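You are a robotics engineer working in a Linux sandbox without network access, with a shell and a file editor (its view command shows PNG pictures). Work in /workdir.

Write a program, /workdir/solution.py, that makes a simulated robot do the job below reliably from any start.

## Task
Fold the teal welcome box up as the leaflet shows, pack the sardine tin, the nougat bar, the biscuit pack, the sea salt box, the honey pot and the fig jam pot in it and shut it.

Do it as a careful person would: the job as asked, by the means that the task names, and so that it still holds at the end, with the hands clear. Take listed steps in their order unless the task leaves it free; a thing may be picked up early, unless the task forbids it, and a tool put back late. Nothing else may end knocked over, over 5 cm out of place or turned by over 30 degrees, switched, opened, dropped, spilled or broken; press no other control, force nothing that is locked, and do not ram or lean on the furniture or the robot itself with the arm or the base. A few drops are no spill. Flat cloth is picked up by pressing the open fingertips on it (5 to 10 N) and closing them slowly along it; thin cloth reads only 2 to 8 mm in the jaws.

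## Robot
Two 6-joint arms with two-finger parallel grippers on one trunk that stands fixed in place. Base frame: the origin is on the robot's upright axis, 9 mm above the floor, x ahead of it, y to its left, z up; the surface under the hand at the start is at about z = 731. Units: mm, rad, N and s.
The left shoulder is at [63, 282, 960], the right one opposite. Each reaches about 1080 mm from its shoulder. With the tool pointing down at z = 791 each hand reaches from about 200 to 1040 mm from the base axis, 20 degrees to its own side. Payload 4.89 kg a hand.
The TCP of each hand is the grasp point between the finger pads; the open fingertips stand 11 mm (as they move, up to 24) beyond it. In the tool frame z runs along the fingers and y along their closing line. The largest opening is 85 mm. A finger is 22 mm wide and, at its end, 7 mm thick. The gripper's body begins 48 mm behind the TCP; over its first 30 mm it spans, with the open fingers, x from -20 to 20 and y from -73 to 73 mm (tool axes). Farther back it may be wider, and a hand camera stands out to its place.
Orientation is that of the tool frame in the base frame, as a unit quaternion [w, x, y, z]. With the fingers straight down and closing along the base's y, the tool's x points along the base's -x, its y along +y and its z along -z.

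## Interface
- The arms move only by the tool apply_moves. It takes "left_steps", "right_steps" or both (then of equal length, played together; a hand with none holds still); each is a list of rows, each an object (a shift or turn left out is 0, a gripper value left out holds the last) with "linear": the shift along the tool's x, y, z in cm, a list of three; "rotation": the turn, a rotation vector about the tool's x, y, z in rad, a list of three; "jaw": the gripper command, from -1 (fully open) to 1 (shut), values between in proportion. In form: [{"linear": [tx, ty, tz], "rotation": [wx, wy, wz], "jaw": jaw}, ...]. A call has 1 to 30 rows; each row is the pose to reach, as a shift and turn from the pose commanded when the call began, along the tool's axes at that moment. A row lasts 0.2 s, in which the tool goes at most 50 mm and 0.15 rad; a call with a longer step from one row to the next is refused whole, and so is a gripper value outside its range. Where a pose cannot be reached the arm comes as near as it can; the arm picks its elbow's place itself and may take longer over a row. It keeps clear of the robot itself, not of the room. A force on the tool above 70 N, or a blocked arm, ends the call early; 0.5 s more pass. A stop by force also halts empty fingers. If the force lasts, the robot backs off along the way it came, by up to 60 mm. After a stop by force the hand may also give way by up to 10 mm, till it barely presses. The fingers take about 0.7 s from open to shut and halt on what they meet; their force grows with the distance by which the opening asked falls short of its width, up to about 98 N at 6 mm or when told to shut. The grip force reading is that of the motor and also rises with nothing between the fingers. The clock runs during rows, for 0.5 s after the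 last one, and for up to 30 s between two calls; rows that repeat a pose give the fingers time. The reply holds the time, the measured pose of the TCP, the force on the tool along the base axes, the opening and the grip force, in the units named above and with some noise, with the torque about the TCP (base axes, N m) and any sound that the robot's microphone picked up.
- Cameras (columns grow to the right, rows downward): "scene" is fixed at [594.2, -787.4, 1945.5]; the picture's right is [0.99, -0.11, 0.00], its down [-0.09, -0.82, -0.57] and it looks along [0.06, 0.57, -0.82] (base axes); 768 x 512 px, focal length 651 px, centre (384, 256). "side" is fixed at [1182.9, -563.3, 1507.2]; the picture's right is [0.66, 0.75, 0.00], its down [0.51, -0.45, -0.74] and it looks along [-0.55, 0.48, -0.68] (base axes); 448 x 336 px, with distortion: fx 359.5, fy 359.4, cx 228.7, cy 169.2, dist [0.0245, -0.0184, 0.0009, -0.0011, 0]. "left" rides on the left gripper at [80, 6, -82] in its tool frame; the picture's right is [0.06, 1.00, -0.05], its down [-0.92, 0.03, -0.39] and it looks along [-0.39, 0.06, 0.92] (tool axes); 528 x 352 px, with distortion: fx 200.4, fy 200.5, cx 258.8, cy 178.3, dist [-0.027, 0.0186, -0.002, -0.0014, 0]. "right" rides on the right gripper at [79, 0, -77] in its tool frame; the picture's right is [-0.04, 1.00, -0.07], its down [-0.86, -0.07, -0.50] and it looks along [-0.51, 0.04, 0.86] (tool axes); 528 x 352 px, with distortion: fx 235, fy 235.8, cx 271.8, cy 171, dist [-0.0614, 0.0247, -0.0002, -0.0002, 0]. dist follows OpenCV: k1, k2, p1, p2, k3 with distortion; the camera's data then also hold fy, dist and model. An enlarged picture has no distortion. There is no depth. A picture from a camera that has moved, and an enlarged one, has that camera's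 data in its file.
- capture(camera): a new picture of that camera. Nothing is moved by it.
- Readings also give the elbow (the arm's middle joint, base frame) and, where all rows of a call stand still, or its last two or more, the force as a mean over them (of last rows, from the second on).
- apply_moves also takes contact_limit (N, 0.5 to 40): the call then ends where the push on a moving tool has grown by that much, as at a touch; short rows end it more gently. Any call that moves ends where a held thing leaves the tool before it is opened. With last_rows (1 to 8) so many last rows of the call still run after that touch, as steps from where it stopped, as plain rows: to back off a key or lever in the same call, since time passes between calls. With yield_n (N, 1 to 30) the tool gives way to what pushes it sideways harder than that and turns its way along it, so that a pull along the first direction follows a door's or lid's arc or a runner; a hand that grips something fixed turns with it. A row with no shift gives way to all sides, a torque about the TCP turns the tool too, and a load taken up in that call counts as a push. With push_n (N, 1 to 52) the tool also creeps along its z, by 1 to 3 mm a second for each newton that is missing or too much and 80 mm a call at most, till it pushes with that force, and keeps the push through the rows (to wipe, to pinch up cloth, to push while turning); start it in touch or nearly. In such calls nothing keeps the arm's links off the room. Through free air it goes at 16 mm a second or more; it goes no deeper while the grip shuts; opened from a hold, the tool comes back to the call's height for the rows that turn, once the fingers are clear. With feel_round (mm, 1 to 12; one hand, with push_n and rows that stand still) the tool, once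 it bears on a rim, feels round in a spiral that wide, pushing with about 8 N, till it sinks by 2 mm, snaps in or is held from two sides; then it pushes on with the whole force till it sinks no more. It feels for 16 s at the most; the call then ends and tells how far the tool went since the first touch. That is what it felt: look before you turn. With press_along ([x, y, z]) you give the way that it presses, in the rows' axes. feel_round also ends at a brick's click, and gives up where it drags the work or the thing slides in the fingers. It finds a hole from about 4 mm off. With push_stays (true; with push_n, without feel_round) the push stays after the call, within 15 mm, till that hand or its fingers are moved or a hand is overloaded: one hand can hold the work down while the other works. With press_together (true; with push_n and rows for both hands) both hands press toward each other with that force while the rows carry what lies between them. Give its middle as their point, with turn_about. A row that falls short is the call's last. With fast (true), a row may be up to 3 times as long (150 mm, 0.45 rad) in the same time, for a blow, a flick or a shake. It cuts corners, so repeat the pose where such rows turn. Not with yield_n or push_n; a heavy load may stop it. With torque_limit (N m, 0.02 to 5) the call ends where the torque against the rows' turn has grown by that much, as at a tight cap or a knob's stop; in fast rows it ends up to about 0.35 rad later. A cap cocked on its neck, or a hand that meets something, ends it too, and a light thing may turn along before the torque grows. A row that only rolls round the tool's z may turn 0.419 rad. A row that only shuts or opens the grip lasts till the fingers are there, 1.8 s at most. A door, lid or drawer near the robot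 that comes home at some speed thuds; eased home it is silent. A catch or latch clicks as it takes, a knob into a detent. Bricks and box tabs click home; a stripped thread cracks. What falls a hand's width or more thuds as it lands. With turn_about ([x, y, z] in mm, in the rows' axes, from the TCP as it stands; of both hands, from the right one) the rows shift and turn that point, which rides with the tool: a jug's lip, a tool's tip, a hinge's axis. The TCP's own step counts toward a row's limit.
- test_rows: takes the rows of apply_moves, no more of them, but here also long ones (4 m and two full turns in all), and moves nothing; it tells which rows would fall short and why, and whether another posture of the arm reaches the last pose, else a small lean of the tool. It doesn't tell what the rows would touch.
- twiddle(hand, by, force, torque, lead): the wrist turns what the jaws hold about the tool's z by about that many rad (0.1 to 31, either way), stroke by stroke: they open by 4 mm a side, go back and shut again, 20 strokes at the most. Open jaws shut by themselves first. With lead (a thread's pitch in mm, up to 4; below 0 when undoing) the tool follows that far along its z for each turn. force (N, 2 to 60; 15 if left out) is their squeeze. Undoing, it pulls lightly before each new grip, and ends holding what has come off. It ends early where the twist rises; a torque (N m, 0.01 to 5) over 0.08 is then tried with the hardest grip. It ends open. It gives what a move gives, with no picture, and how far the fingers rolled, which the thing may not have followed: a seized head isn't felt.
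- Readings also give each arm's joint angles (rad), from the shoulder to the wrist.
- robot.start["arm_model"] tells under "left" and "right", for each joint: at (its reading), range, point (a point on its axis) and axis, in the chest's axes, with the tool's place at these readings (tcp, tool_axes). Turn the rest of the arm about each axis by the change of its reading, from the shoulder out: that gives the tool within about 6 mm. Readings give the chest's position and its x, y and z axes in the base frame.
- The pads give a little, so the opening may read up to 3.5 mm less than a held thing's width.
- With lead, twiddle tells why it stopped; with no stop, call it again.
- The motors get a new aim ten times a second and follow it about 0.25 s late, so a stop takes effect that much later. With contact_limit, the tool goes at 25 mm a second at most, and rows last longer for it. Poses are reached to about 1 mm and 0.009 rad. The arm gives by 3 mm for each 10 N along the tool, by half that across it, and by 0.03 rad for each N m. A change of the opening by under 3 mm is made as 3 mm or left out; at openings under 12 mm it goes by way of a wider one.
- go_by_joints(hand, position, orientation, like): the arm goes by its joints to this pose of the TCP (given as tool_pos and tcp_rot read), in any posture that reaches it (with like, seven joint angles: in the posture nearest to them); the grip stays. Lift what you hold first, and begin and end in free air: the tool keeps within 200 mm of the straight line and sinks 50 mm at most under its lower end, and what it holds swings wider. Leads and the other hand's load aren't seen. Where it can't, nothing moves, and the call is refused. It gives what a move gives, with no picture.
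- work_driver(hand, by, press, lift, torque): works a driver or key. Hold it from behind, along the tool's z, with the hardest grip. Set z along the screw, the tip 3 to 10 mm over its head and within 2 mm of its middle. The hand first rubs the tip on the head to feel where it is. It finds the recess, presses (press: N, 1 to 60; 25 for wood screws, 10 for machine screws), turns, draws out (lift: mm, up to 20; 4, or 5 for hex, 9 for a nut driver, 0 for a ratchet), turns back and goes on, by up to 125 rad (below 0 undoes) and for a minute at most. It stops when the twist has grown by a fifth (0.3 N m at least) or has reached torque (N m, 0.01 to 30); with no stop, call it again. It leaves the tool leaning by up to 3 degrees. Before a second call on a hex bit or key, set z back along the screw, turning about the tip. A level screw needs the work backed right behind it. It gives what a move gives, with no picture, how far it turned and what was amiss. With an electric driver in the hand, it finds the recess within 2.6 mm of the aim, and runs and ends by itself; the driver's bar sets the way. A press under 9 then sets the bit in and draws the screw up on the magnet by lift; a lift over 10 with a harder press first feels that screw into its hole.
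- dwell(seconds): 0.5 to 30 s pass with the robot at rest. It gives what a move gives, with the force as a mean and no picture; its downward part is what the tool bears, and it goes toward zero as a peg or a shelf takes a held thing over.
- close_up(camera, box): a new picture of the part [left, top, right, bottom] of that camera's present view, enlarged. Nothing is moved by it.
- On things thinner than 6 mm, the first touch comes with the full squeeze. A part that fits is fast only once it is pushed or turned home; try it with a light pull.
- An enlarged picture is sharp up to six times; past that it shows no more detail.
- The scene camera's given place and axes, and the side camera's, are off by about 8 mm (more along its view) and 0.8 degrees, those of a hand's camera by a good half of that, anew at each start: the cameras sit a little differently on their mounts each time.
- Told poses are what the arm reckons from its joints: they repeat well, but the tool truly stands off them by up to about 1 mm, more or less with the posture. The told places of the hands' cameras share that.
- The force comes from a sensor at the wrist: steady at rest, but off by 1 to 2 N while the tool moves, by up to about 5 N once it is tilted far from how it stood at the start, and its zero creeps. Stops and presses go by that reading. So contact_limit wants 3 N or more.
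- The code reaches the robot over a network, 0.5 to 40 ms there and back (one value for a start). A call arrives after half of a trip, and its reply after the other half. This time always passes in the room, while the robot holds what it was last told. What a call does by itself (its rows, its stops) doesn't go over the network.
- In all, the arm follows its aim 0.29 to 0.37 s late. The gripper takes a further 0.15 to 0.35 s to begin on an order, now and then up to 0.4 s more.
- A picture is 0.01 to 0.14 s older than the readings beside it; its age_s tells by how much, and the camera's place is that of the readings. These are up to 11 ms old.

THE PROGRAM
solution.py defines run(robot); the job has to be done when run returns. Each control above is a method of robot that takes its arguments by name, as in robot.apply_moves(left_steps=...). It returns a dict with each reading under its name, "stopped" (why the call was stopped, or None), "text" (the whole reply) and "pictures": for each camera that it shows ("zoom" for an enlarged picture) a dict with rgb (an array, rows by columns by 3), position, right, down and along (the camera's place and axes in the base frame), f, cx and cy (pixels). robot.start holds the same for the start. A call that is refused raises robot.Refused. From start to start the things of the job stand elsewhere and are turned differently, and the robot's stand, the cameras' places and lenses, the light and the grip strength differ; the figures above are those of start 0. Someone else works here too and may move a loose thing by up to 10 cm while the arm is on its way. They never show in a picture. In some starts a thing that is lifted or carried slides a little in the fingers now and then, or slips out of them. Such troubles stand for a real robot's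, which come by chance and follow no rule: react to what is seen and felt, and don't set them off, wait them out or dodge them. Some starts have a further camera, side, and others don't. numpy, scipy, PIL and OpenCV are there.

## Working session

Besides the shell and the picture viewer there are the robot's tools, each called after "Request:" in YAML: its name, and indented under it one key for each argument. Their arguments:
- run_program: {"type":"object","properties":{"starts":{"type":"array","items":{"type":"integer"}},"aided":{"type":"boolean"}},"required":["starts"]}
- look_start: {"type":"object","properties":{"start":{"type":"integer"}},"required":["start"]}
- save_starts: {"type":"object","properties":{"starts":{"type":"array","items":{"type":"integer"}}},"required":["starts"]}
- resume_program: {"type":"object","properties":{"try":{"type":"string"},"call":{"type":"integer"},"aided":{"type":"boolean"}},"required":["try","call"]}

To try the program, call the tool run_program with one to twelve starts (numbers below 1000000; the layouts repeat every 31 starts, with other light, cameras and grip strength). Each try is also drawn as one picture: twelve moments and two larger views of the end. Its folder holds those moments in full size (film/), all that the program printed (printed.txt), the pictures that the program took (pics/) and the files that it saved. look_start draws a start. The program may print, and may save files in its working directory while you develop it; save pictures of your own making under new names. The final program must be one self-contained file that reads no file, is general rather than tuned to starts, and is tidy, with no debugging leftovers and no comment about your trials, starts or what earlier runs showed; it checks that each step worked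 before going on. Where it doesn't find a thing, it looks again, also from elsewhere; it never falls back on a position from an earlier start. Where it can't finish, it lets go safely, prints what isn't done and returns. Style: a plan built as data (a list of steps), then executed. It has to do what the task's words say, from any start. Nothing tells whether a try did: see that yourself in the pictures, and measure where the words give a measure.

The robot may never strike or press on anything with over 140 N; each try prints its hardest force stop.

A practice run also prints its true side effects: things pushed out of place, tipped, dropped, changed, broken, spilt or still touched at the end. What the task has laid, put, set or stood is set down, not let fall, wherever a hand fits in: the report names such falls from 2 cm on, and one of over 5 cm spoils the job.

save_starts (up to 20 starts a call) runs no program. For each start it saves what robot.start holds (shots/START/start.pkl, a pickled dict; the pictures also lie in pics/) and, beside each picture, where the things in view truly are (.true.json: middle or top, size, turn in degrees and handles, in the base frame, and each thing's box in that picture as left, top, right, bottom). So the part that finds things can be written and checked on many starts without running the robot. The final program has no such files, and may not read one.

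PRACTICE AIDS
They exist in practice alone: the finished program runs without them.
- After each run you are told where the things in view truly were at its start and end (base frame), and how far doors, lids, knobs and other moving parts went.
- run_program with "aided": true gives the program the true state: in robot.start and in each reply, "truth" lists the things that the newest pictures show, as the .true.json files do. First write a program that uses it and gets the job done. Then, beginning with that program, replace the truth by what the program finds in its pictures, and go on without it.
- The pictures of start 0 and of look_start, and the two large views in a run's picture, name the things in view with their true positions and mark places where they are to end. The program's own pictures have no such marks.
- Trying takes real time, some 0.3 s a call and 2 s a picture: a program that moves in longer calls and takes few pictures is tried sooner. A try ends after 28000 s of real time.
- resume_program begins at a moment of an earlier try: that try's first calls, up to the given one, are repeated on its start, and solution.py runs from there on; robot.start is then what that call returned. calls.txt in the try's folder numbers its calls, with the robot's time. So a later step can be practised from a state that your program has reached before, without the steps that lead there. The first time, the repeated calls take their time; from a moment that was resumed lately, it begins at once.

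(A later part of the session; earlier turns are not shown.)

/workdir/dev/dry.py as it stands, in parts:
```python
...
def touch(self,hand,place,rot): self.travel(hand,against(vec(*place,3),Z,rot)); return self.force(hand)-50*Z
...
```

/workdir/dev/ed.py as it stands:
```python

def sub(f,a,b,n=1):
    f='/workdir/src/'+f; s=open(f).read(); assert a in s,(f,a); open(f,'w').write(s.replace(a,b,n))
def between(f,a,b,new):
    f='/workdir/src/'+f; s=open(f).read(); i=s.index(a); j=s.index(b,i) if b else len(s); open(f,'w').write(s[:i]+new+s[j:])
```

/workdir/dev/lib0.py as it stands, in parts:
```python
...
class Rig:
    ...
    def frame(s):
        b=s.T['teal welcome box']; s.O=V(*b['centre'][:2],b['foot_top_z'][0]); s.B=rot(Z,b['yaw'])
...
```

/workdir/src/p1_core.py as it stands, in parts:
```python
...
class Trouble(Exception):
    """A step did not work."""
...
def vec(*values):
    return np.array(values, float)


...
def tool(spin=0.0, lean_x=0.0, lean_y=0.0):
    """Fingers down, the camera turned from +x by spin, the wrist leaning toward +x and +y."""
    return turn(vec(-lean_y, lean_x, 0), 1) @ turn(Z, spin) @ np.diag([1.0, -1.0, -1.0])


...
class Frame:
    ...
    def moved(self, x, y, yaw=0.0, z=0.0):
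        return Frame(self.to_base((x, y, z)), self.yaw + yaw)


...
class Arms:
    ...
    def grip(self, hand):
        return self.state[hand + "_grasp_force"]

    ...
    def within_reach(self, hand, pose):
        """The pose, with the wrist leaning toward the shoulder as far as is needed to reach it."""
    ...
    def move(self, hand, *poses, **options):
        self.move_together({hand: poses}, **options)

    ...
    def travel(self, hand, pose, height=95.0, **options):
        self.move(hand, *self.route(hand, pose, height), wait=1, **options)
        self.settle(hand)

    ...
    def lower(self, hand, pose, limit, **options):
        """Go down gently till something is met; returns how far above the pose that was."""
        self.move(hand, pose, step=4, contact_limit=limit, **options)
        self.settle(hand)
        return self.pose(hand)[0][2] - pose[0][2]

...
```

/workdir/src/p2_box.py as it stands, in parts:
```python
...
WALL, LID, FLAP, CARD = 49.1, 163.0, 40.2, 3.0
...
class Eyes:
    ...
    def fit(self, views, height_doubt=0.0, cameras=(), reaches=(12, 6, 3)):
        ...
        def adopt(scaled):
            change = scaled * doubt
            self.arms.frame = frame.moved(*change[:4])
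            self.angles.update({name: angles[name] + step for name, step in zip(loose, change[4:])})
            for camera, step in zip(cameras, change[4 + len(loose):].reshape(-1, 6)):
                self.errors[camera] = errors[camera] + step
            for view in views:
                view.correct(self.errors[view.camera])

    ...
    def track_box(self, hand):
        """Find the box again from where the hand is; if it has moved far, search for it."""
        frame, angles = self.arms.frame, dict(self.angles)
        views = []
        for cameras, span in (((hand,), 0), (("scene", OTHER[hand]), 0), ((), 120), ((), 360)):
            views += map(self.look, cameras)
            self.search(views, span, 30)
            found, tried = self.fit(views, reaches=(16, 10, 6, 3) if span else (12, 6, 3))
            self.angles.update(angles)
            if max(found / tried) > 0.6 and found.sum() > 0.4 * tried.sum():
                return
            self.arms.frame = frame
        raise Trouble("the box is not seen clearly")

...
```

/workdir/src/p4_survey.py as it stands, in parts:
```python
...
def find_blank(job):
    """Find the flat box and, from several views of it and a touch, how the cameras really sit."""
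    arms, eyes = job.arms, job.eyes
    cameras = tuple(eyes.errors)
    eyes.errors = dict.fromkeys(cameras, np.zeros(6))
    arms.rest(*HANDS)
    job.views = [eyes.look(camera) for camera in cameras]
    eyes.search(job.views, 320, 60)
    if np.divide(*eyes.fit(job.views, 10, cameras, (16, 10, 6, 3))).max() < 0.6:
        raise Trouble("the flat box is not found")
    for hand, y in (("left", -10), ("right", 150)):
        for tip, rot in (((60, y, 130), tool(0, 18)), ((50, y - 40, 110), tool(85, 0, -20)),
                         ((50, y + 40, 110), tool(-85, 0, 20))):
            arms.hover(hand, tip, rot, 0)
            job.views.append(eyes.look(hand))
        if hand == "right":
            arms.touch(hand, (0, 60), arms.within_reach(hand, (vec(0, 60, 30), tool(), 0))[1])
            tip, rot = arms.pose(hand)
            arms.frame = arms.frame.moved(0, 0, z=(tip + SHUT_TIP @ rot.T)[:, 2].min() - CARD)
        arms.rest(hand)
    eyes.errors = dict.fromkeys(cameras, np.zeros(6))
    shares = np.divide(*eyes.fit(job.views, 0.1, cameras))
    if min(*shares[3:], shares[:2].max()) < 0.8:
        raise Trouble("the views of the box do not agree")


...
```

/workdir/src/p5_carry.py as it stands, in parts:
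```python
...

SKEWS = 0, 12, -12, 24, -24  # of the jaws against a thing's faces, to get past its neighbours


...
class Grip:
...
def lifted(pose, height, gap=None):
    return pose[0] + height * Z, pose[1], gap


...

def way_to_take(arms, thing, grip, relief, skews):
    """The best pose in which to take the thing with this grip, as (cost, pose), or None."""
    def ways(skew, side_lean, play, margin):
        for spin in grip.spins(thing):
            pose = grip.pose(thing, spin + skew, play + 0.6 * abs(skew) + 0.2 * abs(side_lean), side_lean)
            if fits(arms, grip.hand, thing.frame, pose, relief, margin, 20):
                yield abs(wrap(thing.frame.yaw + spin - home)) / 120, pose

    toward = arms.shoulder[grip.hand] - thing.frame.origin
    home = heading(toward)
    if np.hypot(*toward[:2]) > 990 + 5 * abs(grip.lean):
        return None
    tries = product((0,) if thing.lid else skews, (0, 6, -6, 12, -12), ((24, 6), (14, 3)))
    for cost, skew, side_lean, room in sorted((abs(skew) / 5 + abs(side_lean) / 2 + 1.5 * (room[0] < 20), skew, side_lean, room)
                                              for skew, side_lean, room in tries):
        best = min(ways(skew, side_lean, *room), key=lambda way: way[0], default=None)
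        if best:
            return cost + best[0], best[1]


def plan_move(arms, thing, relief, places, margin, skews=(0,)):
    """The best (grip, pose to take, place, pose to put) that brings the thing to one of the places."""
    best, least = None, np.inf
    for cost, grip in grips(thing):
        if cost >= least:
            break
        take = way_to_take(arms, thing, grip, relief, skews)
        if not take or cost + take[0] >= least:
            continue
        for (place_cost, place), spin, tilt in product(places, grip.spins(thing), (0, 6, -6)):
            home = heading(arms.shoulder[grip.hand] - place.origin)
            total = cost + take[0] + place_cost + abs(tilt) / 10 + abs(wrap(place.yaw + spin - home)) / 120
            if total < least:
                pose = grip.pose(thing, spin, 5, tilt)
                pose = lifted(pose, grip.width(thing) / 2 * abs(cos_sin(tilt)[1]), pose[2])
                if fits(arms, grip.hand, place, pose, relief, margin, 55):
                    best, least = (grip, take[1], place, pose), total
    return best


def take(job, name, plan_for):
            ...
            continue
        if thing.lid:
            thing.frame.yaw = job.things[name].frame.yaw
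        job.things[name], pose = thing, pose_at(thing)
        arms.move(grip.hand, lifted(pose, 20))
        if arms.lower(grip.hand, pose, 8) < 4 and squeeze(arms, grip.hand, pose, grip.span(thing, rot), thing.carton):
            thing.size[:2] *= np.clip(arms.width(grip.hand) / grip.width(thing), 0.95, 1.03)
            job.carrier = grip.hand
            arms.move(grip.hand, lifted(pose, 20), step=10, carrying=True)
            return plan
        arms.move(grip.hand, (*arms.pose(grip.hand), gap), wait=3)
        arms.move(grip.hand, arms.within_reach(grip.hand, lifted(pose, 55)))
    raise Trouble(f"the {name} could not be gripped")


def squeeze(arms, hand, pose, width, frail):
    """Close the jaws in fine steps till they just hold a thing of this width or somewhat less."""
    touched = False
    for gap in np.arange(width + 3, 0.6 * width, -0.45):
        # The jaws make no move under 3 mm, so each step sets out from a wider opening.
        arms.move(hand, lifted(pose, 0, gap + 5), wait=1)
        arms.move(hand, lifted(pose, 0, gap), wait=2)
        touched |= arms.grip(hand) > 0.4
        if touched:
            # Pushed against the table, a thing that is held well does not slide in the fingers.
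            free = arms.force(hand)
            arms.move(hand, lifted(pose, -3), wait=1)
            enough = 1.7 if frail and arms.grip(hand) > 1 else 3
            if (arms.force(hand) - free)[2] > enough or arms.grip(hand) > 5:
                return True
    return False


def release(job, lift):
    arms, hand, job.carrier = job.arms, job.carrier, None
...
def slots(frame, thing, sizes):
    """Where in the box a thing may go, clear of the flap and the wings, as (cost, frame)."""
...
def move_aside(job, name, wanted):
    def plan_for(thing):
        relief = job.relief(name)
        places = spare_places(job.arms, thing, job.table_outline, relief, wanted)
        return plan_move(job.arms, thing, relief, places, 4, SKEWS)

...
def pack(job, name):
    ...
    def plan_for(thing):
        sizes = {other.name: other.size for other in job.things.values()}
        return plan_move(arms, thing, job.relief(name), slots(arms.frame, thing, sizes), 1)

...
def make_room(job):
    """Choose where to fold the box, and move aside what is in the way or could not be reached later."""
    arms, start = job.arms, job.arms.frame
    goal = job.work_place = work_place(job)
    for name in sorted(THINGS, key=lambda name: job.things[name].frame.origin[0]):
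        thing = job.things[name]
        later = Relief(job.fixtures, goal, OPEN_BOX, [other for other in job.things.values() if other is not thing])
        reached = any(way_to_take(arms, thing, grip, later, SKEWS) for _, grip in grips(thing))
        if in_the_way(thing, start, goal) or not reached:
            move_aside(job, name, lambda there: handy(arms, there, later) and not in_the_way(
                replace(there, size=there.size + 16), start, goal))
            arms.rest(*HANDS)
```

```bash
cd /workdir && python3 - <<'E'
exec(open('/workdir/dev/ed.py').read())
sub('p4_survey.py','''            arms.touch(hand, (0, 60), arms.within_reach(hand, (vec(0, 60, 30), tool(), 0))[1])
''','''            rot = arms.within_reach(hand, (vec(0, 60, 50), tool(), 0))[1]
            arms.travel(hand, (vec(0, 60, 50), rot, 0))
            arms.frame = arms.frame.moved(0, 0, z=arms.lower(hand, (vec(0, 60, CARD - 40), rot, 0), 6) - 40)
            arms.touch(hand, (0, 60), rot)
''')
sub('p2_box.py','''        views = []
        for cameras, span in''','''        views, tries = [], []
        for cameras, span in''')
sub('p2_box.py','''            self.arms.frame = frame
        raise Trouble("the box is not seen clearly")''','''            self.arms.frame = frame
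            tries.append((found.sum(), found.sum() / tried.sum(), span))
        # Partly hidden, the box counts as unmoved if no other place fits better.
        _, share, span = max(tries)
        if span or share < 0.3:
            raise Trouble("the box is not seen clearly")''')
sub('p5_carry.py','''SKEWS = 0, 12, -12, 24, -24  # of the jaws against a thing's faces, to get past its neighbours
''','''# How the jaws may be skewed and tilted against a thing's faces, to get past its neighbours or to reach it.
SQUARE, ASKEW = [(0, 0)], list(product((0, 12, -12, 24, -24), (0, 6, -6, 12, -12)))
''')
sub('p5_carry.py','def way_to_take(arms, thing, grip, relief, skews):','def way_to_take(arms, thing, grip, relief, slants):')
between('p5_carry.py','    tries = product((0,) if thing.lid','        best = min(ways(','''    tries = [(abs(skew) / 3 + abs(side_lean) + 1.5 * (room[0] < 20), skew, side_lean, room)
             for (skew, side_lean), room in product(slants, ((24, 6), (14, 3))) if not (skew and thing.lid)]
    for cost, skew, side_lean, room in sorted(tries):
''')
sub('p5_carry.py','margin, skews=(0,)):','margin, slants):')
sub('p5_carry.py','grip, relief, skews)','grip, relief, slants)')
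sub('p5_carry.py','places, 4, SKEWS)','places, 4, ASKEW)')
sub('p5_carry.py','later, SKEWS)','later, ASKEW)')
sub('p5_carry.py','slots(arms.frame, thing, sizes), 1)','slots(arms.frame, thing, sizes), 1, SQUARE)')
sub('p5_carry.py','''            arms.move(grip.hand, lifted(pose, 20), step=10, carrying=True)
''','')
sub('p5_carry.py','''or arms.grip(hand) > 5:
                return True
''','''or arms.grip(hand) > 5:
                arms.move(hand, lifted(pose, 14), step=9, wait=1, carrying=True)
                if arms.grip(hand) > 0.5:
                    return True
                arms.move(hand, lifted(pose, 14, gap + 5), wait=2)
''')
sub('p5_carry.py','till they just hold a thing of this width or somewhat less.','till they just lift a thing of this width or somewhat less.')
E
grep -n "SKEWS" src/*.py dev/*.py | head; cat dev/dry.sh; ls dev; cat dev/t6.py | head -40
```

```text
cd /workdir; export OMP_NUM_THREADS=1; python3 dev/dry.py $(seq 0 15) > /tmp/d1.txt 2>&1 & python3 dev/dry.py $(seq 16 30) > /tmp/d2.txt 2>&1; wait; cat /tmp/d1.txt /tmp/d2.txt
avg.py
cal.pkl
cam.py
dry.py
dry.sh
dry_extra.py
e1.py
e10.py
e2.py
e3.py
e4.py
e5.py
e6.py
e7.py
e8.py
e9.py
ed.py
lg.sh
lib0.py
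off.py
res.sh
rl.sh
show.py
sq.py
sq2.py
steps0.py
steps1.py
steps2.py
steps3.py
steps4.py
steps5.py
steps6.py
t1.py
t10.py
t11.py
t12.py
t13.py
t2.py
t3.py
t4.py
t5.py
t6.py
t7.py
t8.py
t9.py
top.py
wp.py
exec(open('/workdir/dev/off.py').read())
C=pickle.load(open('dev/cal.pkl','rb')); ims=[]
for d in sys.argv[1:]:
    t0=time.time()
    if '_' in d:
        R=Replay(d); j=Job(R); j.views=[R.view(i,9) for i in range(9)]; j.arms.frame=R.arms.frame; n=int(d.split('start')[1])
    else:
        n=int(d); j=Job(Fake(n)); j.eyes.errors=C[n][2]; j.arms.frame=Frame(*C[n][:2]); j.views=[j.eyes.look(c) for c in j.eyes.errors]
    T=truth(n%31)
    def find_near(job,name,p): print('   near',name); job.things[name]=replace(THINGS[name],frame=Frame(vec(*T[name]['centre'][:2],j.arms.frame.origin[2]),T[name]['yaw'])); return True
    map_table(j); A=j.arms; F=A.frame; out=[]
    def take(job,name,plan_for):
        p=plan_for(job.things[name])
        if p:
            g=p[0]; sl=np.degrees(np.arcsin(p[1][1][2,1])); sk=0 if job.things[name].lid else wrap(heading(p[1][1][:,1]),90)
            out.append('%s:%s%d/%d%s%s%s'%(name[:3],g.hand[0],g.lean,g.depth,'L'*g.lengthwise,'(sk%d sl%d)'%(sk,sl) if abs(sk)+abs(sl)>1 else '','' if p[2].origin[2]>F.origin[2]+1 else '>%d'%np.linalg.norm(p[2].origin-job.things[name].frame.origin)))
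        return p
    def put(job,name,g,place,pose):
        job.things[name].frame=place; cv2.polylines(im,[px(job.things[name].footprint())],True,(255,255,0))
    def slide_blank(job,goal):
        out.append('drag%s%d'%(F.from_base(goal.origin)[:2].round().astype(int),goal.yaw-F.yaw)); A.frame=goal
        for _,_,o in PANELS.values(): cv2.polylines(im,[px(goal.to_base(raised(o,0)))],True,(255,255,255))
    lies_in_box=lambda *a:True
    G=grid_around(vec(*MAP_MIDDLE,F.origin[2]),*MAP_SPAN); px=lambda p:((p[:,:2]-G[0,0,:2])/3)[:,::-1].astype(np.int32)
    im=np.nan_to_num(sample(j.views[2].rgb,j.views[2].project(G))); fx=j.fixtures[::3,::3]; im[fx>0]=im[fx>0]*.4+np.stack([fx[fx>0]*.7,0*fx[fx>0],150-fx[fx>0]*.7],-1); cv2.polylines(im,[px(j.table_outline)],True,(0,255,0),2)
    try:
        make_room(j); j.angles.update(OPEN_BOX)
        for k in THINGS: pack(j,k)
    except Trouble as e: out.append('FAIL '+str(e))
    print(n,' '.join(out),'%.0fs'%(time.time()-t0)); im=im[::-1,::-1][10:-20,70:-30].copy(); cv2.putText(im,str(n),(3,20),0,.7,(255,255,0),2); ims.append(im)
save([cv2.resize(i,None,fx=.6,fy=.6,interpolation=cv2.INTER_AREA) for i in ims],5)
```

```bash
cd /workdir; ls; cat build.sh; wc -l src/*; cat dev/dry.sh; ls runs | tail -5
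```

```text
build.sh
dev
full.txt
mont.py
pics
runs
shots
solution.py
src
start0
tools_truth.py
#!/bin/bash
cd /workdir; cat src/p[0-9]*.py $(for d in "$@"; do echo src/dev_$d.py; done) > solution.py; python3 -c "import solution" && wc -l solution.py
    20 src/dev_a.py
    63 src/dev_b.py
    24 src/dev_log.py
    13 src/dev_x.py
   396 src/p1_core.py
   295 src/p2_box.py
   169 src/p3_things.py
   203 src/p4_survey.py
   335 src/p5_carry.py
   448 src/p6_fold.py
    78 src/p7_plan.py
  2044 total
cd /workdir; export OMP_NUM_THREADS=1; python3 dev/dry.py $(seq 0 15) > /tmp/d1.txt 2>&1 & python3 dev/dry.py $(seq 16 30) > /tmp/d2.txt 2>&1; wait; cat /tmp/d1.txt /tmp/d2.txt
067_start40
067_start42
067_start43
067_start44
067_start45
```

```bash
cd /workdir; cat src/p1_core.py src/p2_box.py
```

```text
"""Fold the teal welcome box, pack six things in it and shut it.

Most poses are given in the box frame: its origin lies on the table under the middle of the box's
floor, x points to the robot, y to the lid (the robot's right) and z up. Units: mm, degrees, N.
A pose is (fingertip, rotation matrix, opening); an opening of None leaves the jaws as they are.
"""
from contextlib import suppress
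from dataclasses import dataclass, replace
from functools import cache
from itertools import product

import cv2
import numpy as np
from scipy.optimize import least_squares
from scipy.spatial.transform import Rotation

X, Y, Z = np.eye(3)
HANDS = ("left", "right")
OTHER = {"left": "right", "right": "left"}
SIDE = {"left": -1, "right": 1}


class Trouble(Exception):
    """A step did not work."""


class Dropped(Trouble):
    """The carried thing left the fingers."""


# ---------------------------------------------------------------------------------- geometry

def vec(*values):
    return np.array(values, float)


def unit(v):
    return v / np.maximum(np.linalg.norm(v, axis=-1, keepdims=True), 1e-9)


def raised(points, height):
    return np.concatenate([points, np.full((*points.shape[:-1], 1), float(height))], -1)


def ramp(value, zero, one):
    return np.clip((value - zero) / (one - zero), 0, 1)


def cos_sin(angle):
    return np.cos(np.radians(angle)), np.sin(np.radians(angle))


def heading(v):
    return np.degrees(np.arctan2(v[1], v[0]))


def wrap(angle, period=360):
    return (angle + period / 2) % period - period / 2


def turn(axis, angle):
    return cv2.Rodrigues(np.radians(angle) * axis)[0]


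def upright(angle):
    """The direction in the y-z plane that lies this far above +y."""
    return vec(0, *cos_sin(angle))


def tool(spin=0.0, lean_x=0.0, lean_y=0.0):
    """Fingers down, the camera turned from +x by spin, the wrist leaning toward +x and +y."""
    return turn(vec(-lean_y, lean_x, 0), 1) @ turn(Z, spin) @ np.diag([1.0, -1.0, -1.0])


def spin_and_lean(rot):
    """The inverse of tool()."""
    up = -rot[:, 2]
    lean = np.degrees(np.arccos(np.clip(up[2], -1, 1))) * up[:2] / max(np.hypot(*up[:2]), 1e-9)
    return vec(heading(turn(vec(lean[1], -lean[0], 0), 1) @ rot[:, 0]), *lean)


@dataclass
class Frame:
    """An upright frame, given in the robot's base frame."""
    origin: np.ndarray
    yaw: float

    @property
    def rot(self):
        c, s = cos_sin(self.yaw)
        return np.array([[c, -s, 0], [s, c, 0], [0, 0, 1]])

    def to_base(self, points):
        return self.origin + np.asarray(points, float) @ self.rot.T

    def from_base(self, points):
        return (points - self.origin) @ self.rot

    def moved(self, x, y, yaw=0.0, z=0.0):
        return Frame(self.to_base((x, y, z)), self.yaw + yaw)


def rectangle(x0, x1, y0, y1):
    return np.array([(x0, y0), (x1, y0), (x1, y1), (x0, y1)], float)


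def edge_normals(outline):
    normals = unit((np.roll(outline, -1, 0) - outline)[:, ::-1] * (1, -1))
    return normals * np.sign(normals[0] @ (outline[0] - outline.mean(0)))


def rim_points(outline, spacing):
    """Points along a convex outline, with their outward normals."""
    points, normals = [], []
    for start, end, normal in zip(outline, np.roll(outline, -1, 0), edge_normals(outline)):
        count = max(1, int(np.linalg.norm(end - start) / spacing))
        points.extend(start + (end - start) * (np.arange(count)[:, None] + 0.5) / count)
        normals.extend([normal] * count)
    return np.array(points), np.array(normals)


def outside(points, outline):
    """About how far points lie outside a convex outline; below zero they lie inside."""
    normals = edge_normals(outline)
    return (points[..., :2] @ normals.T - np.sum(normals * outline, 1)).max(-1)


def prism(outline, low, high, rot, shift):
    """A convex solid as the normals and offsets of its faces; the two flat faces come first."""
    sides = edge_normals(outline)
    normals = np.vstack([Z, -Z, raised(sides, 0)]) @ rot.T
    return normals, vec(high, -low, *np.sum(sides * outline, 1)) + normals @ shift


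def cast(origin, rays, solids):
    """How far each ray goes till it meets a solid, and whether it meets one of the flat faces."""
    depth, flat = np.full(len(rays), np.inf), np.zeros(len(rays), bool)
    for normals, offsets in solids:
        slope = rays @ normals.T + 1e-12
        reach = (offsets - normals @ origin) / slope
        entries = np.where(slope < 0, reach, -np.inf)
        entry = entries.max(1)
        met = (0 < entry) & (entry < np.minimum(depth, np.where(slope > 0, reach, np.inf).min(1)))
        depth[met], flat[met] = entry[met], entries[met].argmax(1) < 2
    return depth, flat


# ---------------------------------------------------------------------------------- the robot

PAD = 11.0  # half the width of a finger
SHUT_TIP = np.array([(x, side * y, z) for x in (-PAD, PAD) for side in (-1, 1)
                     for y, z in ((7, 0), (12.5, -6))])
WRIST, WRIST_OFFSET, WRIST_LINK, ARM_SPAN = 242.0, 133.6, 100.0, 806.0


def tip_length(gap):
    """How far the fingertips stand beyond the TCP at this opening."""
    return np.sqrt(57.15 ** 2 - (gap / 2 - 5.2) ** 2) - 32.9


def hand_parts(gap):
    """The hand as outlines in the tool's y and z, measured from the fingertips, each with its extent in x."""
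    half, body = gap / 2, -78 - tip_length(gap)
    finger = [(PAD, [(half, 0), (half + 7, 0), (half + 12.5, -6), (half + 12.5, -30), (half, -38)]),
              (14, [(half + 12.5, -30), (half + 31, -47), (half + 34, -58), (half + 2, -58), (half + 2, -38)]),
              (19.5, [(half * 0.8, -56), (half + 33, -56), (62 + half / 6, body + 12), (37, body - 15), (5, body)])]
    parts = [(np.array(outline) * (side, 1), -x, x) for x, outline in finger for side in (-1, 1)]
    return parts + [(rectangle(-40, 40, body - 160, body), -56, 40), (rectangle(-45, 45, body - 38, body - 4), 40, 97)]


@cache
def hand_points(gap):
    return np.array([(x, y, z) for outline, low, high in hand_parts(gap) for x in np.linspace(low, high, 5)
                     for y, z in (*outline, *rim_points(outline, 3)[0])])


def against(point, normal, rot):
    """The pose in which the shut fingers just touch a face at this point."""
    corners = SHUT_TIP @ rot.T
    height = corners @ normal
    weight = np.exp((height.min() - height) / 1.5)
    touching = weight @ corners / weight.sum()
    return point - touching - normal * (height.min() - touching @ normal), rot, 0


class Arms:
    """Moves the hands along lists of poses in the box frame."""

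    def __init__(self, robot):
        self.robot = robot
        self.state = robot.start
        self.frame = Frame(vec(760, 0, 740), 180.0)
        chest, axes = vec(*self.state["chest position"]), np.array(self.state["chest axes"])
        self.shoulder = {hand: chest + robot.start["arm_model"][hand]["point"][0] @ axes for hand in HANDS}
        self.aim = {hand: self.tcp(hand) for hand in HANDS}
        self.gap = {hand: min(self.width(hand), 85.0) for hand in HANDS}
        self.pressing = set()
        self.clicks = 0

    def tcp(self, hand):
        w, x, y, z = self.state[hand + "_tcp_rot"]
        return vec(*self.state[hand + "_tool_pos"]), Rotation.from_quat([x, y, z, w]).as_matrix()

    def pose(self, hand):
        """The measured fingertip and rotation."""
        tcp, rot = self.tcp(hand)
        return self.frame.from_base(tcp + tip_length(self.gap[hand]) * rot[:, 2]), self.frame.rot.T @ rot

    def width(self, hand):
        return self.state[hand + "_width"]

    def grip(self, hand):
        return self.state[hand + "_grasp_force"]

    def force(self, hand):
        return vec(*self.state[hand + "_wrist_force"]) @ self.frame.rot

    def solids(self):
        """Both hands in the base frame, a little enlarged and without their cameras."""
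        solids = []
        for hand in HANDS:
            tcp, rot = self.tcp(hand)
            gap = np.clip(self.width(hand), 0, 85)
            solids += [prism(outline + 4 * unit(outline - outline.mean(0)), low - 3, high + 3, rot[:, [1, 2, 0]],
                             tcp + tip_length(gap) * rot[:, 2]) for outline, low, high in hand_parts(gap)[:-1]]
        return solids

    def posture(self, hand, tcp, rot):
        """The arm's heading, its stretch and its last joint's angle at a pose in the base frame."""
        wrist = tcp - WRIST * rot[:, 2] - self.shoulder[hand]
        offset = SIDE[hand] * WRIST_OFFSET
        ahead = np.sqrt(max(wrist[:2] @ wrist[:2] - offset ** 2, 1.0))
        pan = heading(wrist) - heading((ahead, offset))
        across = vec(*cos_sin(pan + 90), 0)
        link = np.cross(rot[:, 2], across)
        link /= np.linalg.norm(link)
        stretch = np.linalg.norm(wrist - offset * across - WRIST_LINK * link)
        return pan, stretch, heading(-link @ rot)

    def lack(self, hand, pose, frame=None):
        """How much too far away a pose is; below zero it can be reached."""
        frame = frame or self.frame
        rot = frame.rot @ pose[1]
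        tcp = frame.to_base(pose[0]) - tip_length(pose[2] or 0) * rot[:, 2]
        _, stretch, roll = self.posture(hand, tcp, rot)
        return stretch - ARM_SPAN if abs(roll) < 168 else np.inf

    def least_lean(self, hand, path_of):
        """The least lean toward the robot at which the hand reaches all of path_of(lean)."""
        for lean in range(0, 31, 3):
            if all(self.lack(hand, pose) < 0 for pose in path_of(lean)):
                return lean
        raise Trouble(f"the {hand} hand cannot reach its work")

    def within_reach(self, hand, pose):
        """The pose, with the wrist leaning toward the shoulder as far as is needed to reach it."""
        tip, rot, gap = pose
        axis = unit(np.cross(Z, self.frame.from_base(self.shoulder[hand]) - tip))
        for lean in range(0, 60, 2):
            if self.lack(hand, (tip, turn(axis, lean) @ rot, self.gap[hand] if gap is None else gap)) < 0:
                return tip, turn(axis, lean) @ rot, gap
        return pose

    def _rows(self, paths, step):
        """Cut equally long lists of poses into rows (tcp, rotation, opening) in the base frame."""
        def numbers(hand, tip, rot, gap):
            pan, _, roll = self.posture(hand, tip - tip_length(gap) * rot[:, 2], rot)
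            spin, *lean = spin_and_lean(rot)
            wound = pan + 180 + roll
            return vec(*tip, wound + wrap(spin - wound), *lean, gap)

        now = {}
        for hand in paths:
            tcp, rot = self.aim[hand]
            now[hand] = numbers(hand, tcp + tip_length(self.gap[hand]) * rot[:, 2], rot, self.gap[hand])
        rows = {hand: [] for hand in paths}
        for poses in zip(*paths.values()):
            goal, count = {}, 1
            for hand, (tip, rot, gap) in zip(paths, poses):
                self.gap[hand] = self.gap[hand] if gap is None else float(np.clip(gap, 0, 85))
                goal[hand] = numbers(hand, self.frame.to_base(tip), self.frame.rot @ rot, self.gap[hand])
                change = goal[hand] - now[hand]
                spin, lean = np.radians([abs(change[3]), np.hypot(*change[4:6])])
                angle = np.sqrt(spin ** 2 + lean ** 2 + spin * lean)
                length = np.linalg.norm(change[:3]) + 24 * angle + 0.15 * abs(change[6])
                count = max(count, int(np.ceil(max(length / step, angle / 0.14))))
            for hand, pose in zip(paths, poses):
                for q in np.linspace(now[hand], goal[hand], count + 1)[1:]:
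                    rot = tool(*q[3:6])
                    rows[hand].append((q[:3] - tip_length(q[6]) * rot[:, 2], rot,
                                       None if pose[2] is None else self.gap[hand]))
            now = goal
        return rows

    def _step(self, hand, row):
        tcp, rot = self.aim[hand]
        step = {"linear": (rot.T @ (row[0] - tcp) / 10).tolist(),
                "rotation": Rotation.from_matrix(rot.T @ row[1]).as_rotvec().tolist()}
        return step if row[2] is None else {**step, "jaw": 1 - 2 * row[2] / 85}

    def move_together(self, paths, step=45.0, wait=0, carrying=False, **options):
        rows = {hand: path + path[-1:] * wait for hand, path in self._rows(paths, step).items()}
        while any(rows.values()):
            steps = {hand + "_steps": [self._step(hand, row) for row in rows[hand][:30]] for hand in rows}
            self.state = self.robot.apply_moves(**steps, **options)
            stopped, text = self.state["stopped"], self.state["text"]
            self.clicks += sum(line.count("click") for line in text.splitlines() if line.startswith("heard"))
            short = "out of reach" in text or "passed its limit" in text
            for hand in rows:
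                lost_aim = stopped or short or "push_n" in options
                self.aim[hand] = self.tcp(hand) if lost_aim else rows[hand][:30][-1][:2]
            done = 30
            if stopped and "held thing" in stopped:
                if carrying:
                    raise Dropped("it slipped out of the fingers")
                # Card that lay against both fingers counts as held: go on from that row.
                done = int(stopped.split()[3].rstrip(":")) - 1
            elif stopped and "contact_limit" in options:
                return
            elif stopped or short:
                raise Trouble(stopped or "a pose was out of reach")
            rows = {hand: path[min(done, len(path) - bool(stopped)):] for hand, path in rows.items()}

    def move(self, hand, *poses, **options):
        self.move_together({hand: poses}, **options)

    def move_gently(self, hand, *poses):
        self.move(hand, *poses, step=5, contact_limit=25)
        if self.state["stopped"]:
            raise Trouble("the card has caught on something")

    def settle(self, hand):
        """In free air: count further moves from where the hand really is."""
        self.aim[hand] = self.tcp(hand)

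    def route(self, hand, pose, height):
        """Straight up to the height, across, and straight down to the pose."""
        tip, rot = self.pose(hand)
        return [self.within_reach(hand, (vec(*tip[:2], max(tip[2], height)), rot, None)),
                self.within_reach(hand, (vec(*pose[0][:2], max(pose[0][2], height)), *pose[1:])), pose]

    def travel(self, hand, pose, height=95.0, **options):
        self.move(hand, *self.route(hand, pose, height), wait=1, **options)
        self.settle(hand)

    def hover(self, hand, tip, rot, gap=None, height=95.0):
        """Travel to a place where the hand's lean does not matter."""
        self.travel(hand, self.within_reach(hand, (vec(*tip), rot, gap)), height)

    def rest_pose(self, hand):
        """Out of the other hand's way, with a view of the hand's own half of the table."""
        place = self.frame.from_base(vec(600, -SIDE[hand] * 400, self.frame.origin[2] + 350))
        return place, self.frame.rot.T @ tool(180, -12), 0

    def rest(self, *hands, height=180.0):
< truncated lines 356-411 >
...loor", -Y, mirrored((98, -HALF_Y), (98, -135.7))),
              "wall top": ("front wall", -Y, mirrored((93.5, -135.7), (93.5, -142.5))),
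              "inner wall": ("wall top", -Y, mirrored((93.5, -142.5), (90.5, FRONT_EDGE))),
              "back wall": ("floor", Y, mirrored((HALF_X, HALF_Y), (HALF_X, 135.6))),
              "lid": ("back wall", Y, mirrored((LID_HALF, 135.6), (LID_HALF, 298.6))),
              "flap": ("lid", Y, mirrored((86.5, 298.6), (75.5, FLAP_EDGE)))}
    for name, sign in (("far", -1), ("near", 1)):
        def outline(*corners):
            return np.array(corners) * (sign, 1)

        side = name + " side"
        panels[side] = "floor", sign * X, outline((HALF_X, -EAR_HINGE), (SIDE_EDGE, -EAR_HINGE),
                                                  (SIDE_EDGE, EAR_HINGE), (HALF_X, EAR_HINGE))
        for ear, end, tip in ((" front ear", -1, 142), (" back ear", 1, 139)):
            panels[name + ear] = side, end * Y, (1, end) * outline(
                (100, EAR_HINGE), (144, EAR_HINGE), (144, tip - 19), (134, tip), (100, tip))
        panels[name + " wing"] = "lid", sign * X, outline(
            (LID_HALF, 140), (106, 147), (120, 163), (132, 187), (132, 274), (LID_HALF, 291))
    return panels


PANELS = blank_panels()
LOCKED = ("far side", "near side", "far front ear", "near front ear", "front wall", "wall top", "inner wall")


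def panel_poses(frame, angles):
    """For each panel, the rotation and shift that take the flat blank's points into the base frame."""
    poses = {None: (frame.rot, frame.origin)}
    for name, (parent, way, outline) in PANELS.items():
        rot, shift = poses[parent]
        crease, fold = vec(*outline[0], CARD / 2), turn(np.cross(way, Z), angles[name])
        poses[name] = rot @ fold, shift + rot @ (crease - fold @ crease)
    del poses[None]
    return poses


def panel_solids(frame, angles):
    return {name: prism(PANELS[name][2], 0, CARD, *pose) for name, pose in panel_poses(frame, angles).items()}


def lid_slope(angles):
    """The angle at which the open lid's end is seen from the back wall's crease."""
    return angles["back wall"] + 0.8 * angles["lid"]


def hanging_on(panel):
    """The panel and all that turn with it."""
    return [panel] + [name for child in PANELS if PANELS[child][0] == panel for name in hanging_on(child)]


# ---------------------------------------------------------------------------------- seeing the box

def sample(image, pixels):
    """The image's values at these pixels; NaN outside it."""
    flat = pixels.reshape(-1, 2).astype(np.float32)
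    grid = np.resize(flat, (len(flat) // 1024 + 1, 1024, 2))
    values = cv2.remap(image, grid, None, cv2.INTER_LINEAR, borderValue=(np.nan,) * 4)
    return values.reshape(-1, *image.shape[2:])[:len(flat)].reshape(*pixels.shape[:-1], *image.shape[2:])


def without_print(paint, size):
    return cv2.morphologyEx(paint, cv2.MORPH_CLOSE, cv2.getStructuringElement(cv2.MORPH_ELLIPSE, (int(size) | 1,) * 2))


def mean_of_seen(values):
    return np.nansum(values, 0) / np.maximum(np.isfinite(values).sum(0), 1)


class View:
    """One picture, with its camera's place and the hands that may hide parts of it."""

    def __init__(self, camera, picture, hands, error):
        self.camera, self.hands = camera, hands
        self.rgb = picture["rgb"].astype(np.float32)
        self.told = vec(*picture["position"]), np.column_stack([picture[key] for key in ("right", "down", "along")])
        self.focal = vec(picture["f"], picture.get("fy", picture["f"]))
        self.centre = vec(picture["cx"], picture["cy"]) - 0.5
        self.dist = vec(*picture.get("dist", np.zeros(5)))
        self.correct(error)
        red, green, blue = cv2.split(cv2.GaussianBlur(self.rgb, (0, 0), 0.6))
        self.cool = (green + blue) / 2 - red
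        self.teal = ramp(self.cool / (red + green + blue + 15), 0.03, 0.14) * ramp(
            abs(green - blue) / (green + blue + 15), 0.21, 0.14)
        self.colours = {}

    def correct(self, error):
        place, axes = self.told
        self.place, self.axes = place + axes @ error[:3], axes @ turn(error[3:], 1)

    def project(self, points):
        x, y, depth = np.moveaxis((points - self.place) @ self.axes, -1, 0)
        x, y = x / np.maximum(depth, 1), y / np.maximum(depth, 1)
        k1, k2, p1, p2, k3 = self.dist
        r2 = np.minimum(x * x + y * y, 2.8)
        scale = 1 + r2 * (k1 + r2 * (k2 + r2 * k3)) + 2 * np.clip(p1 * y + p2 * x, -0.01, 0.01)
        return self.centre + self.focal * np.stack([x * scale + p2 * r2, y * scale + p1 * r2], -1)

    def rays(self, pixels):
        plain = cv2.undistortPoints(((pixels - self.centre) / self.focal).reshape(-1, 1, 2), np.eye(3), self.dist)
        return raised(plain[:, 0], 1) @ self.axes.T

    def hidden(self, points):
        """Which points lie behind a hand."""
        depth = cast(self.place, points.reshape(-1, 3) - self.place, self.hands)[0]
        return depth.reshape(points.shape[:-1]) < 1

    def without_hands(self, image):
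        """The image with NaN where a hand is in the way."""
        pixels = np.stack(np.meshgrid(*(np.arange(4, size, 8) for size in image.shape[::-1])), -1)
        covered = np.isfinite(cast(self.place, self.rays(pixels), self.hands)[0]).reshape(pixels.shape[:2])
        return np.where(cv2.resize(covered.astype(np.uint8), image.shape[::-1]), np.nan, image)


def find_edges(view, frame, angles, reach):
    """Match the box's expected outline with the edges of teal in the picture, up to `reach` pixels away.

    Returns {panel: (flat points, pixels found, outward normals)} and the number of points tried.
    """
    solids = list(panel_solids(frame, angles).values())
    steps = np.arange(-reach - 2, reach + 2.1, 0.5)
    matches, tried = {}, 0
    for name, (rot, shift) in panel_poses(frame, angles).items():
        flat, outward = rim_points(PANELS[name][2], 6)
        flat = raised(flat, CARD * ((view.place - shift) @ rot[:, 2] > 0))
        points = flat @ rot.T + shift
        pixels = view.project(points)
        along = view.project(points + np.cross(Z, raised(outward, 0)) @ rot.T) - pixels
        normals = unit(along[:, ::-1] * (1, -1))
        normals *= np.sign(np.sum(normals * (view.project(points + raised(outward, 0) @ rot.T) - pixels), 1))[:, None]
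        profile = pixels[:, None] + steps[:, None] * normals[:, None]
        cool, teal = sample(view.cool, profile), sample(view.teal, profile)
        usable = np.isfinite(cool).all(1) & ~view.hidden(points)
        for offset in (-4, -1.5, 1.5, 4):
            usable &= cast(view.place, view.rays(pixels + offset * normals), solids)[1] == (offset < 0)
        fall = np.nan_to_num(cool[:, 3:-5] - cool[:, 5:-3])
        fits = (teal[:, :-8] > 0.6) & (teal[:, 8:] < 0.4)
        best = np.argmax(fall * fits * (1 - 0.4 * abs(steps[4:-4]) / reach), 1)
        weight = np.maximum(fall, 0) ** 2 * (abs(np.arange(fall.shape[1]) - best[:, None]) <= 3) + 1e-9
        found = pixels + normals * (weight @ steps[4:-4] / weight.sum(1))[:, None]
        keep = usable & fits[np.arange(len(best)), best]
        matches[name] = flat[keep], found[keep], normals[keep]
        tried += usable.sum()
    return matches, tried


class Eyes:
    """Keeps the box frame and the panels' angles in line with the pictures."""

    def __init__(self, arms, angles):
        self.arms, self.angles = arms, angles
        self.errors = {camera: np.zeros(6) for camera in (*HANDS, "scene")}

    def look(self, camera):
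        picture = self.arms.robot.capture(camera=camera)["pictures"][camera]
        return View(camera, picture, self.arms.solids(), self.errors[camera])

    def search(self, views, span, span_yaw):
        """Shift the box to where the most of it falls on teal, from coarse to fine."""
        poses = panel_poses(Frame(np.zeros(3), 0), self.angles)
        teals, points = [view.without_hands(view.teal) for view in views], []
        for name, (rot, shift) in poses.items():
            flat, outward = rim_points(PANELS[name][2], 35)
            points.extend(raised(flat - 4 * outward, CARD) @ rot.T + shift)
        while span > 8:
            frame = self.arms.frame
            shifts = raised(np.array(list(product(np.linspace(-span, span, 17), repeat=2))), 0)
            yaws = frame.yaw + np.linspace(-span_yaw, span_yaw, 11)
            placed = np.array([Frame(frame.origin, yaw).to_base(points) + shifts[:, None] for yaw in yaws])
            score = mean_of_seen([sample(teal, view.project(placed)) for view, teal in zip(views, teals)]).mean(-1)
            i, j = np.unravel_index(score.argmax(), score.shape)
            self.arms.frame = Frame(frame.origin + shifts[j], yaws[i])
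            span, span_yaw = span / 4, span_yaw / 3

    def fit(self, views, height_doubt=0.0, cameras=(), reaches=(12, 6, 3)):
        """Fit the box's outline to the views, along with the errors of the given cameras' mounts.

        Returns for each view how many points of the outline were found where they belong, and of how many.
        """
        frame, angles, errors = self.arms.frame, dict(self.angles), dict(self.errors)
        loose = [name for name, angle in angles.items() if angle not in (0, 90)]
        doubt = vec(30, 30, 8, height_doubt, *[5] * len(loose), *[4, 4, 7, 0.6, 0.6, 0.6] * len(cameras))

        def adopt(scaled):
            change = scaled * doubt
            self.arms.frame = frame.moved(*change[:4])
            self.angles.update({name: angles[name] + step for name, step in zip(loose, change[4:])})
            for camera, step in zip(cameras, change[4 + len(loose):].reshape(-1, 6)):
                self.errors[camera] = errors[camera] + step
            for view in views:
                view.correct(self.errors[view.camera])

        def misses(scaled):
            adopt(scaled)
            poses = panel_poses(self.arms.frame, self.angles)
            parts = []
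            for view, match in zip(views, matches):
                points = np.vstack([flat @ poses[name][0].T + poses[name][1] for name, (flat, _, _) in match.items()])
                _, found, normals = map(np.vstack, zip(*match.values()))
                parts.append(np.sum((view.project(points) - found) * normals, 1))
            return parts

        scaled = np.zeros(len(doubt))
        for reach in reaches:
            matches, tried = zip(*(find_edges(view, self.arms.frame, self.angles, reach) for view in views))
            scaled = least_squares(lambda scaled: np.concatenate([*misses(scaled), 0.7 * scaled]), scaled,
                                   bounds=(-4, 4), loss="cauchy", f_scale=reach / 4, max_nfev=15).x
            good = [np.sum(abs(part) < 1.3) for part in misses(scaled)]
        return np.array(good), np.maximum(tried, 20)

    def track_box(self, hand):
        """Find the box again from where the hand is; if it has moved far, search for it."""
        frame, angles = self.arms.frame, dict(self.angles)
        views, tries = [], []
        for cameras, span in (((hand,), 0), (("scene", OTHER[hand]), 0), ((), 120), ((), 360)):
            views += map(self.look, cameras)
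            self.search(views, span, 30)
            found, tried = self.fit(views, reaches=(16, 10, 6, 3) if span else (12, 6, 3))
            self.angles.update(angles)
            if max(found / tried) > 0.6 and found.sum() > 0.4 * tried.sum():
                return
            self.arms.frame = frame
            tries.append((found.sum(), found.sum() / tried.sum(), span))
        # Partly hidden, the box counts as unmoved if no other place fits better.
        _, share, span = max(tries)
        if span or share < 0.3:
            raise Trouble("the box is not seen clearly")

    def agreement(self, view, panel, choices):
        """How well the picture agrees with each choice of angles for a panel and those that hang on it."""
        frame, moving = self.arms.frame, hanging_on(panel)
        region = np.zeros(view.teal.shape, np.uint8)
        for choice in choices:
            poses = panel_poses(frame, {**self.angles, **choice})
            for name in moving:
                corners = view.project(raised(PANELS[name][2], CARD / 2) @ poses[name][0].T + poses[name][1])
                cv2.fillConvexPoly(region, np.clip(corners, -2000, 2000).astype(np.int32), 1)
        pixels = np.argwhere(cv2.dilate(region, np.ones((7, 7))))[:, ::-1]
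        pixels = pixels[np.random.default_rng(0).permutation(len(pixels))[:9000]]
        rays, seen = view.rays(pixels), view.teal[pixels[:, 1], pixels[:, 0]] - 0.6
        others = [solid for name, solid in panel_solids(frame, self.angles).items() if name not in moving]
        depth, teal = cast(view.place, rays, others)
        hands = cast(view.place, rays, view.hands)[0]
        scores = []
        for choice in choices:
            solids = panel_solids(frame, {**self.angles, **choice})
            own_depth, own_teal = cast(view.place, rays, [solids[name] for name in moving])
            scores.append(seen @ (np.where(own_depth < depth, own_teal, teal) & np.isinf(hands)))
        return np.array(scores)

    def choose(self, view, panel, ranges):
        """Adopt the mix of angles from these ranges that agrees best with the picture."""
        choices = [dict(zip(ranges, angles)) for angles in product(*ranges.values())]
        self.angles.update(choices[self.agreement(view, panel, choices).argmax()])

    def measure_angle(self, hand, panel):
        """A panel's angle: by its brown cut edge where that shows against the card, else by its outline."""
        view, angles = self.look(hand), np.arange(0.5, 125, 1.5)
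        flat, outward = rim_points(PANELS[panel][2], 2)
        edge = raised(flat[outward @ PANELS[panel][1][:2] > 0.99], CARD / 2)
        poses = [panel_poses(self.arms.frame, {**self.angles, panel: angle})[panel] for angle in angles]
        stripes = view.without_hands(without_print(view.teal, 13) - view.teal)
        brown = np.array([np.nan_to_num(sample(stripes, view.project(edge @ rot.T + shift))).mean() for rot, shift in poses])
        if brown.max() > 0.6:
            self.angles[panel] = angles[np.convolve(brown, np.ones(3), "same").argmax()]
        else:
            self.choose(view, panel, {panel: angles})
        return self.angles[panel]

    def measure_front(self, hand):
        self.choose(self.look(hand), "front wall", {"front wall": range(1, 95, 7), "wall top": range(1, 50, 15)})
        return self.angles["front wall"]

    def measure_lid(self, hand):
        self.choose(self.look(hand), "back wall", {"back wall": range(1, 50, 3), "lid": range(-3, 50, 4)})
        return lid_slope(self.angles)

    def lid_is_shut(self, hand):
        view = self.look(hand)
        self.angles.update(dict.fromkeys(hanging_on("back wall"), 90.0))
        self.choose(view, "lid", {"lid": np.arange(60, 99, 1.0), "flap": (90, 40)})
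        return self.angles["lid"] > 87 and self.angles["flap"] == 90
```

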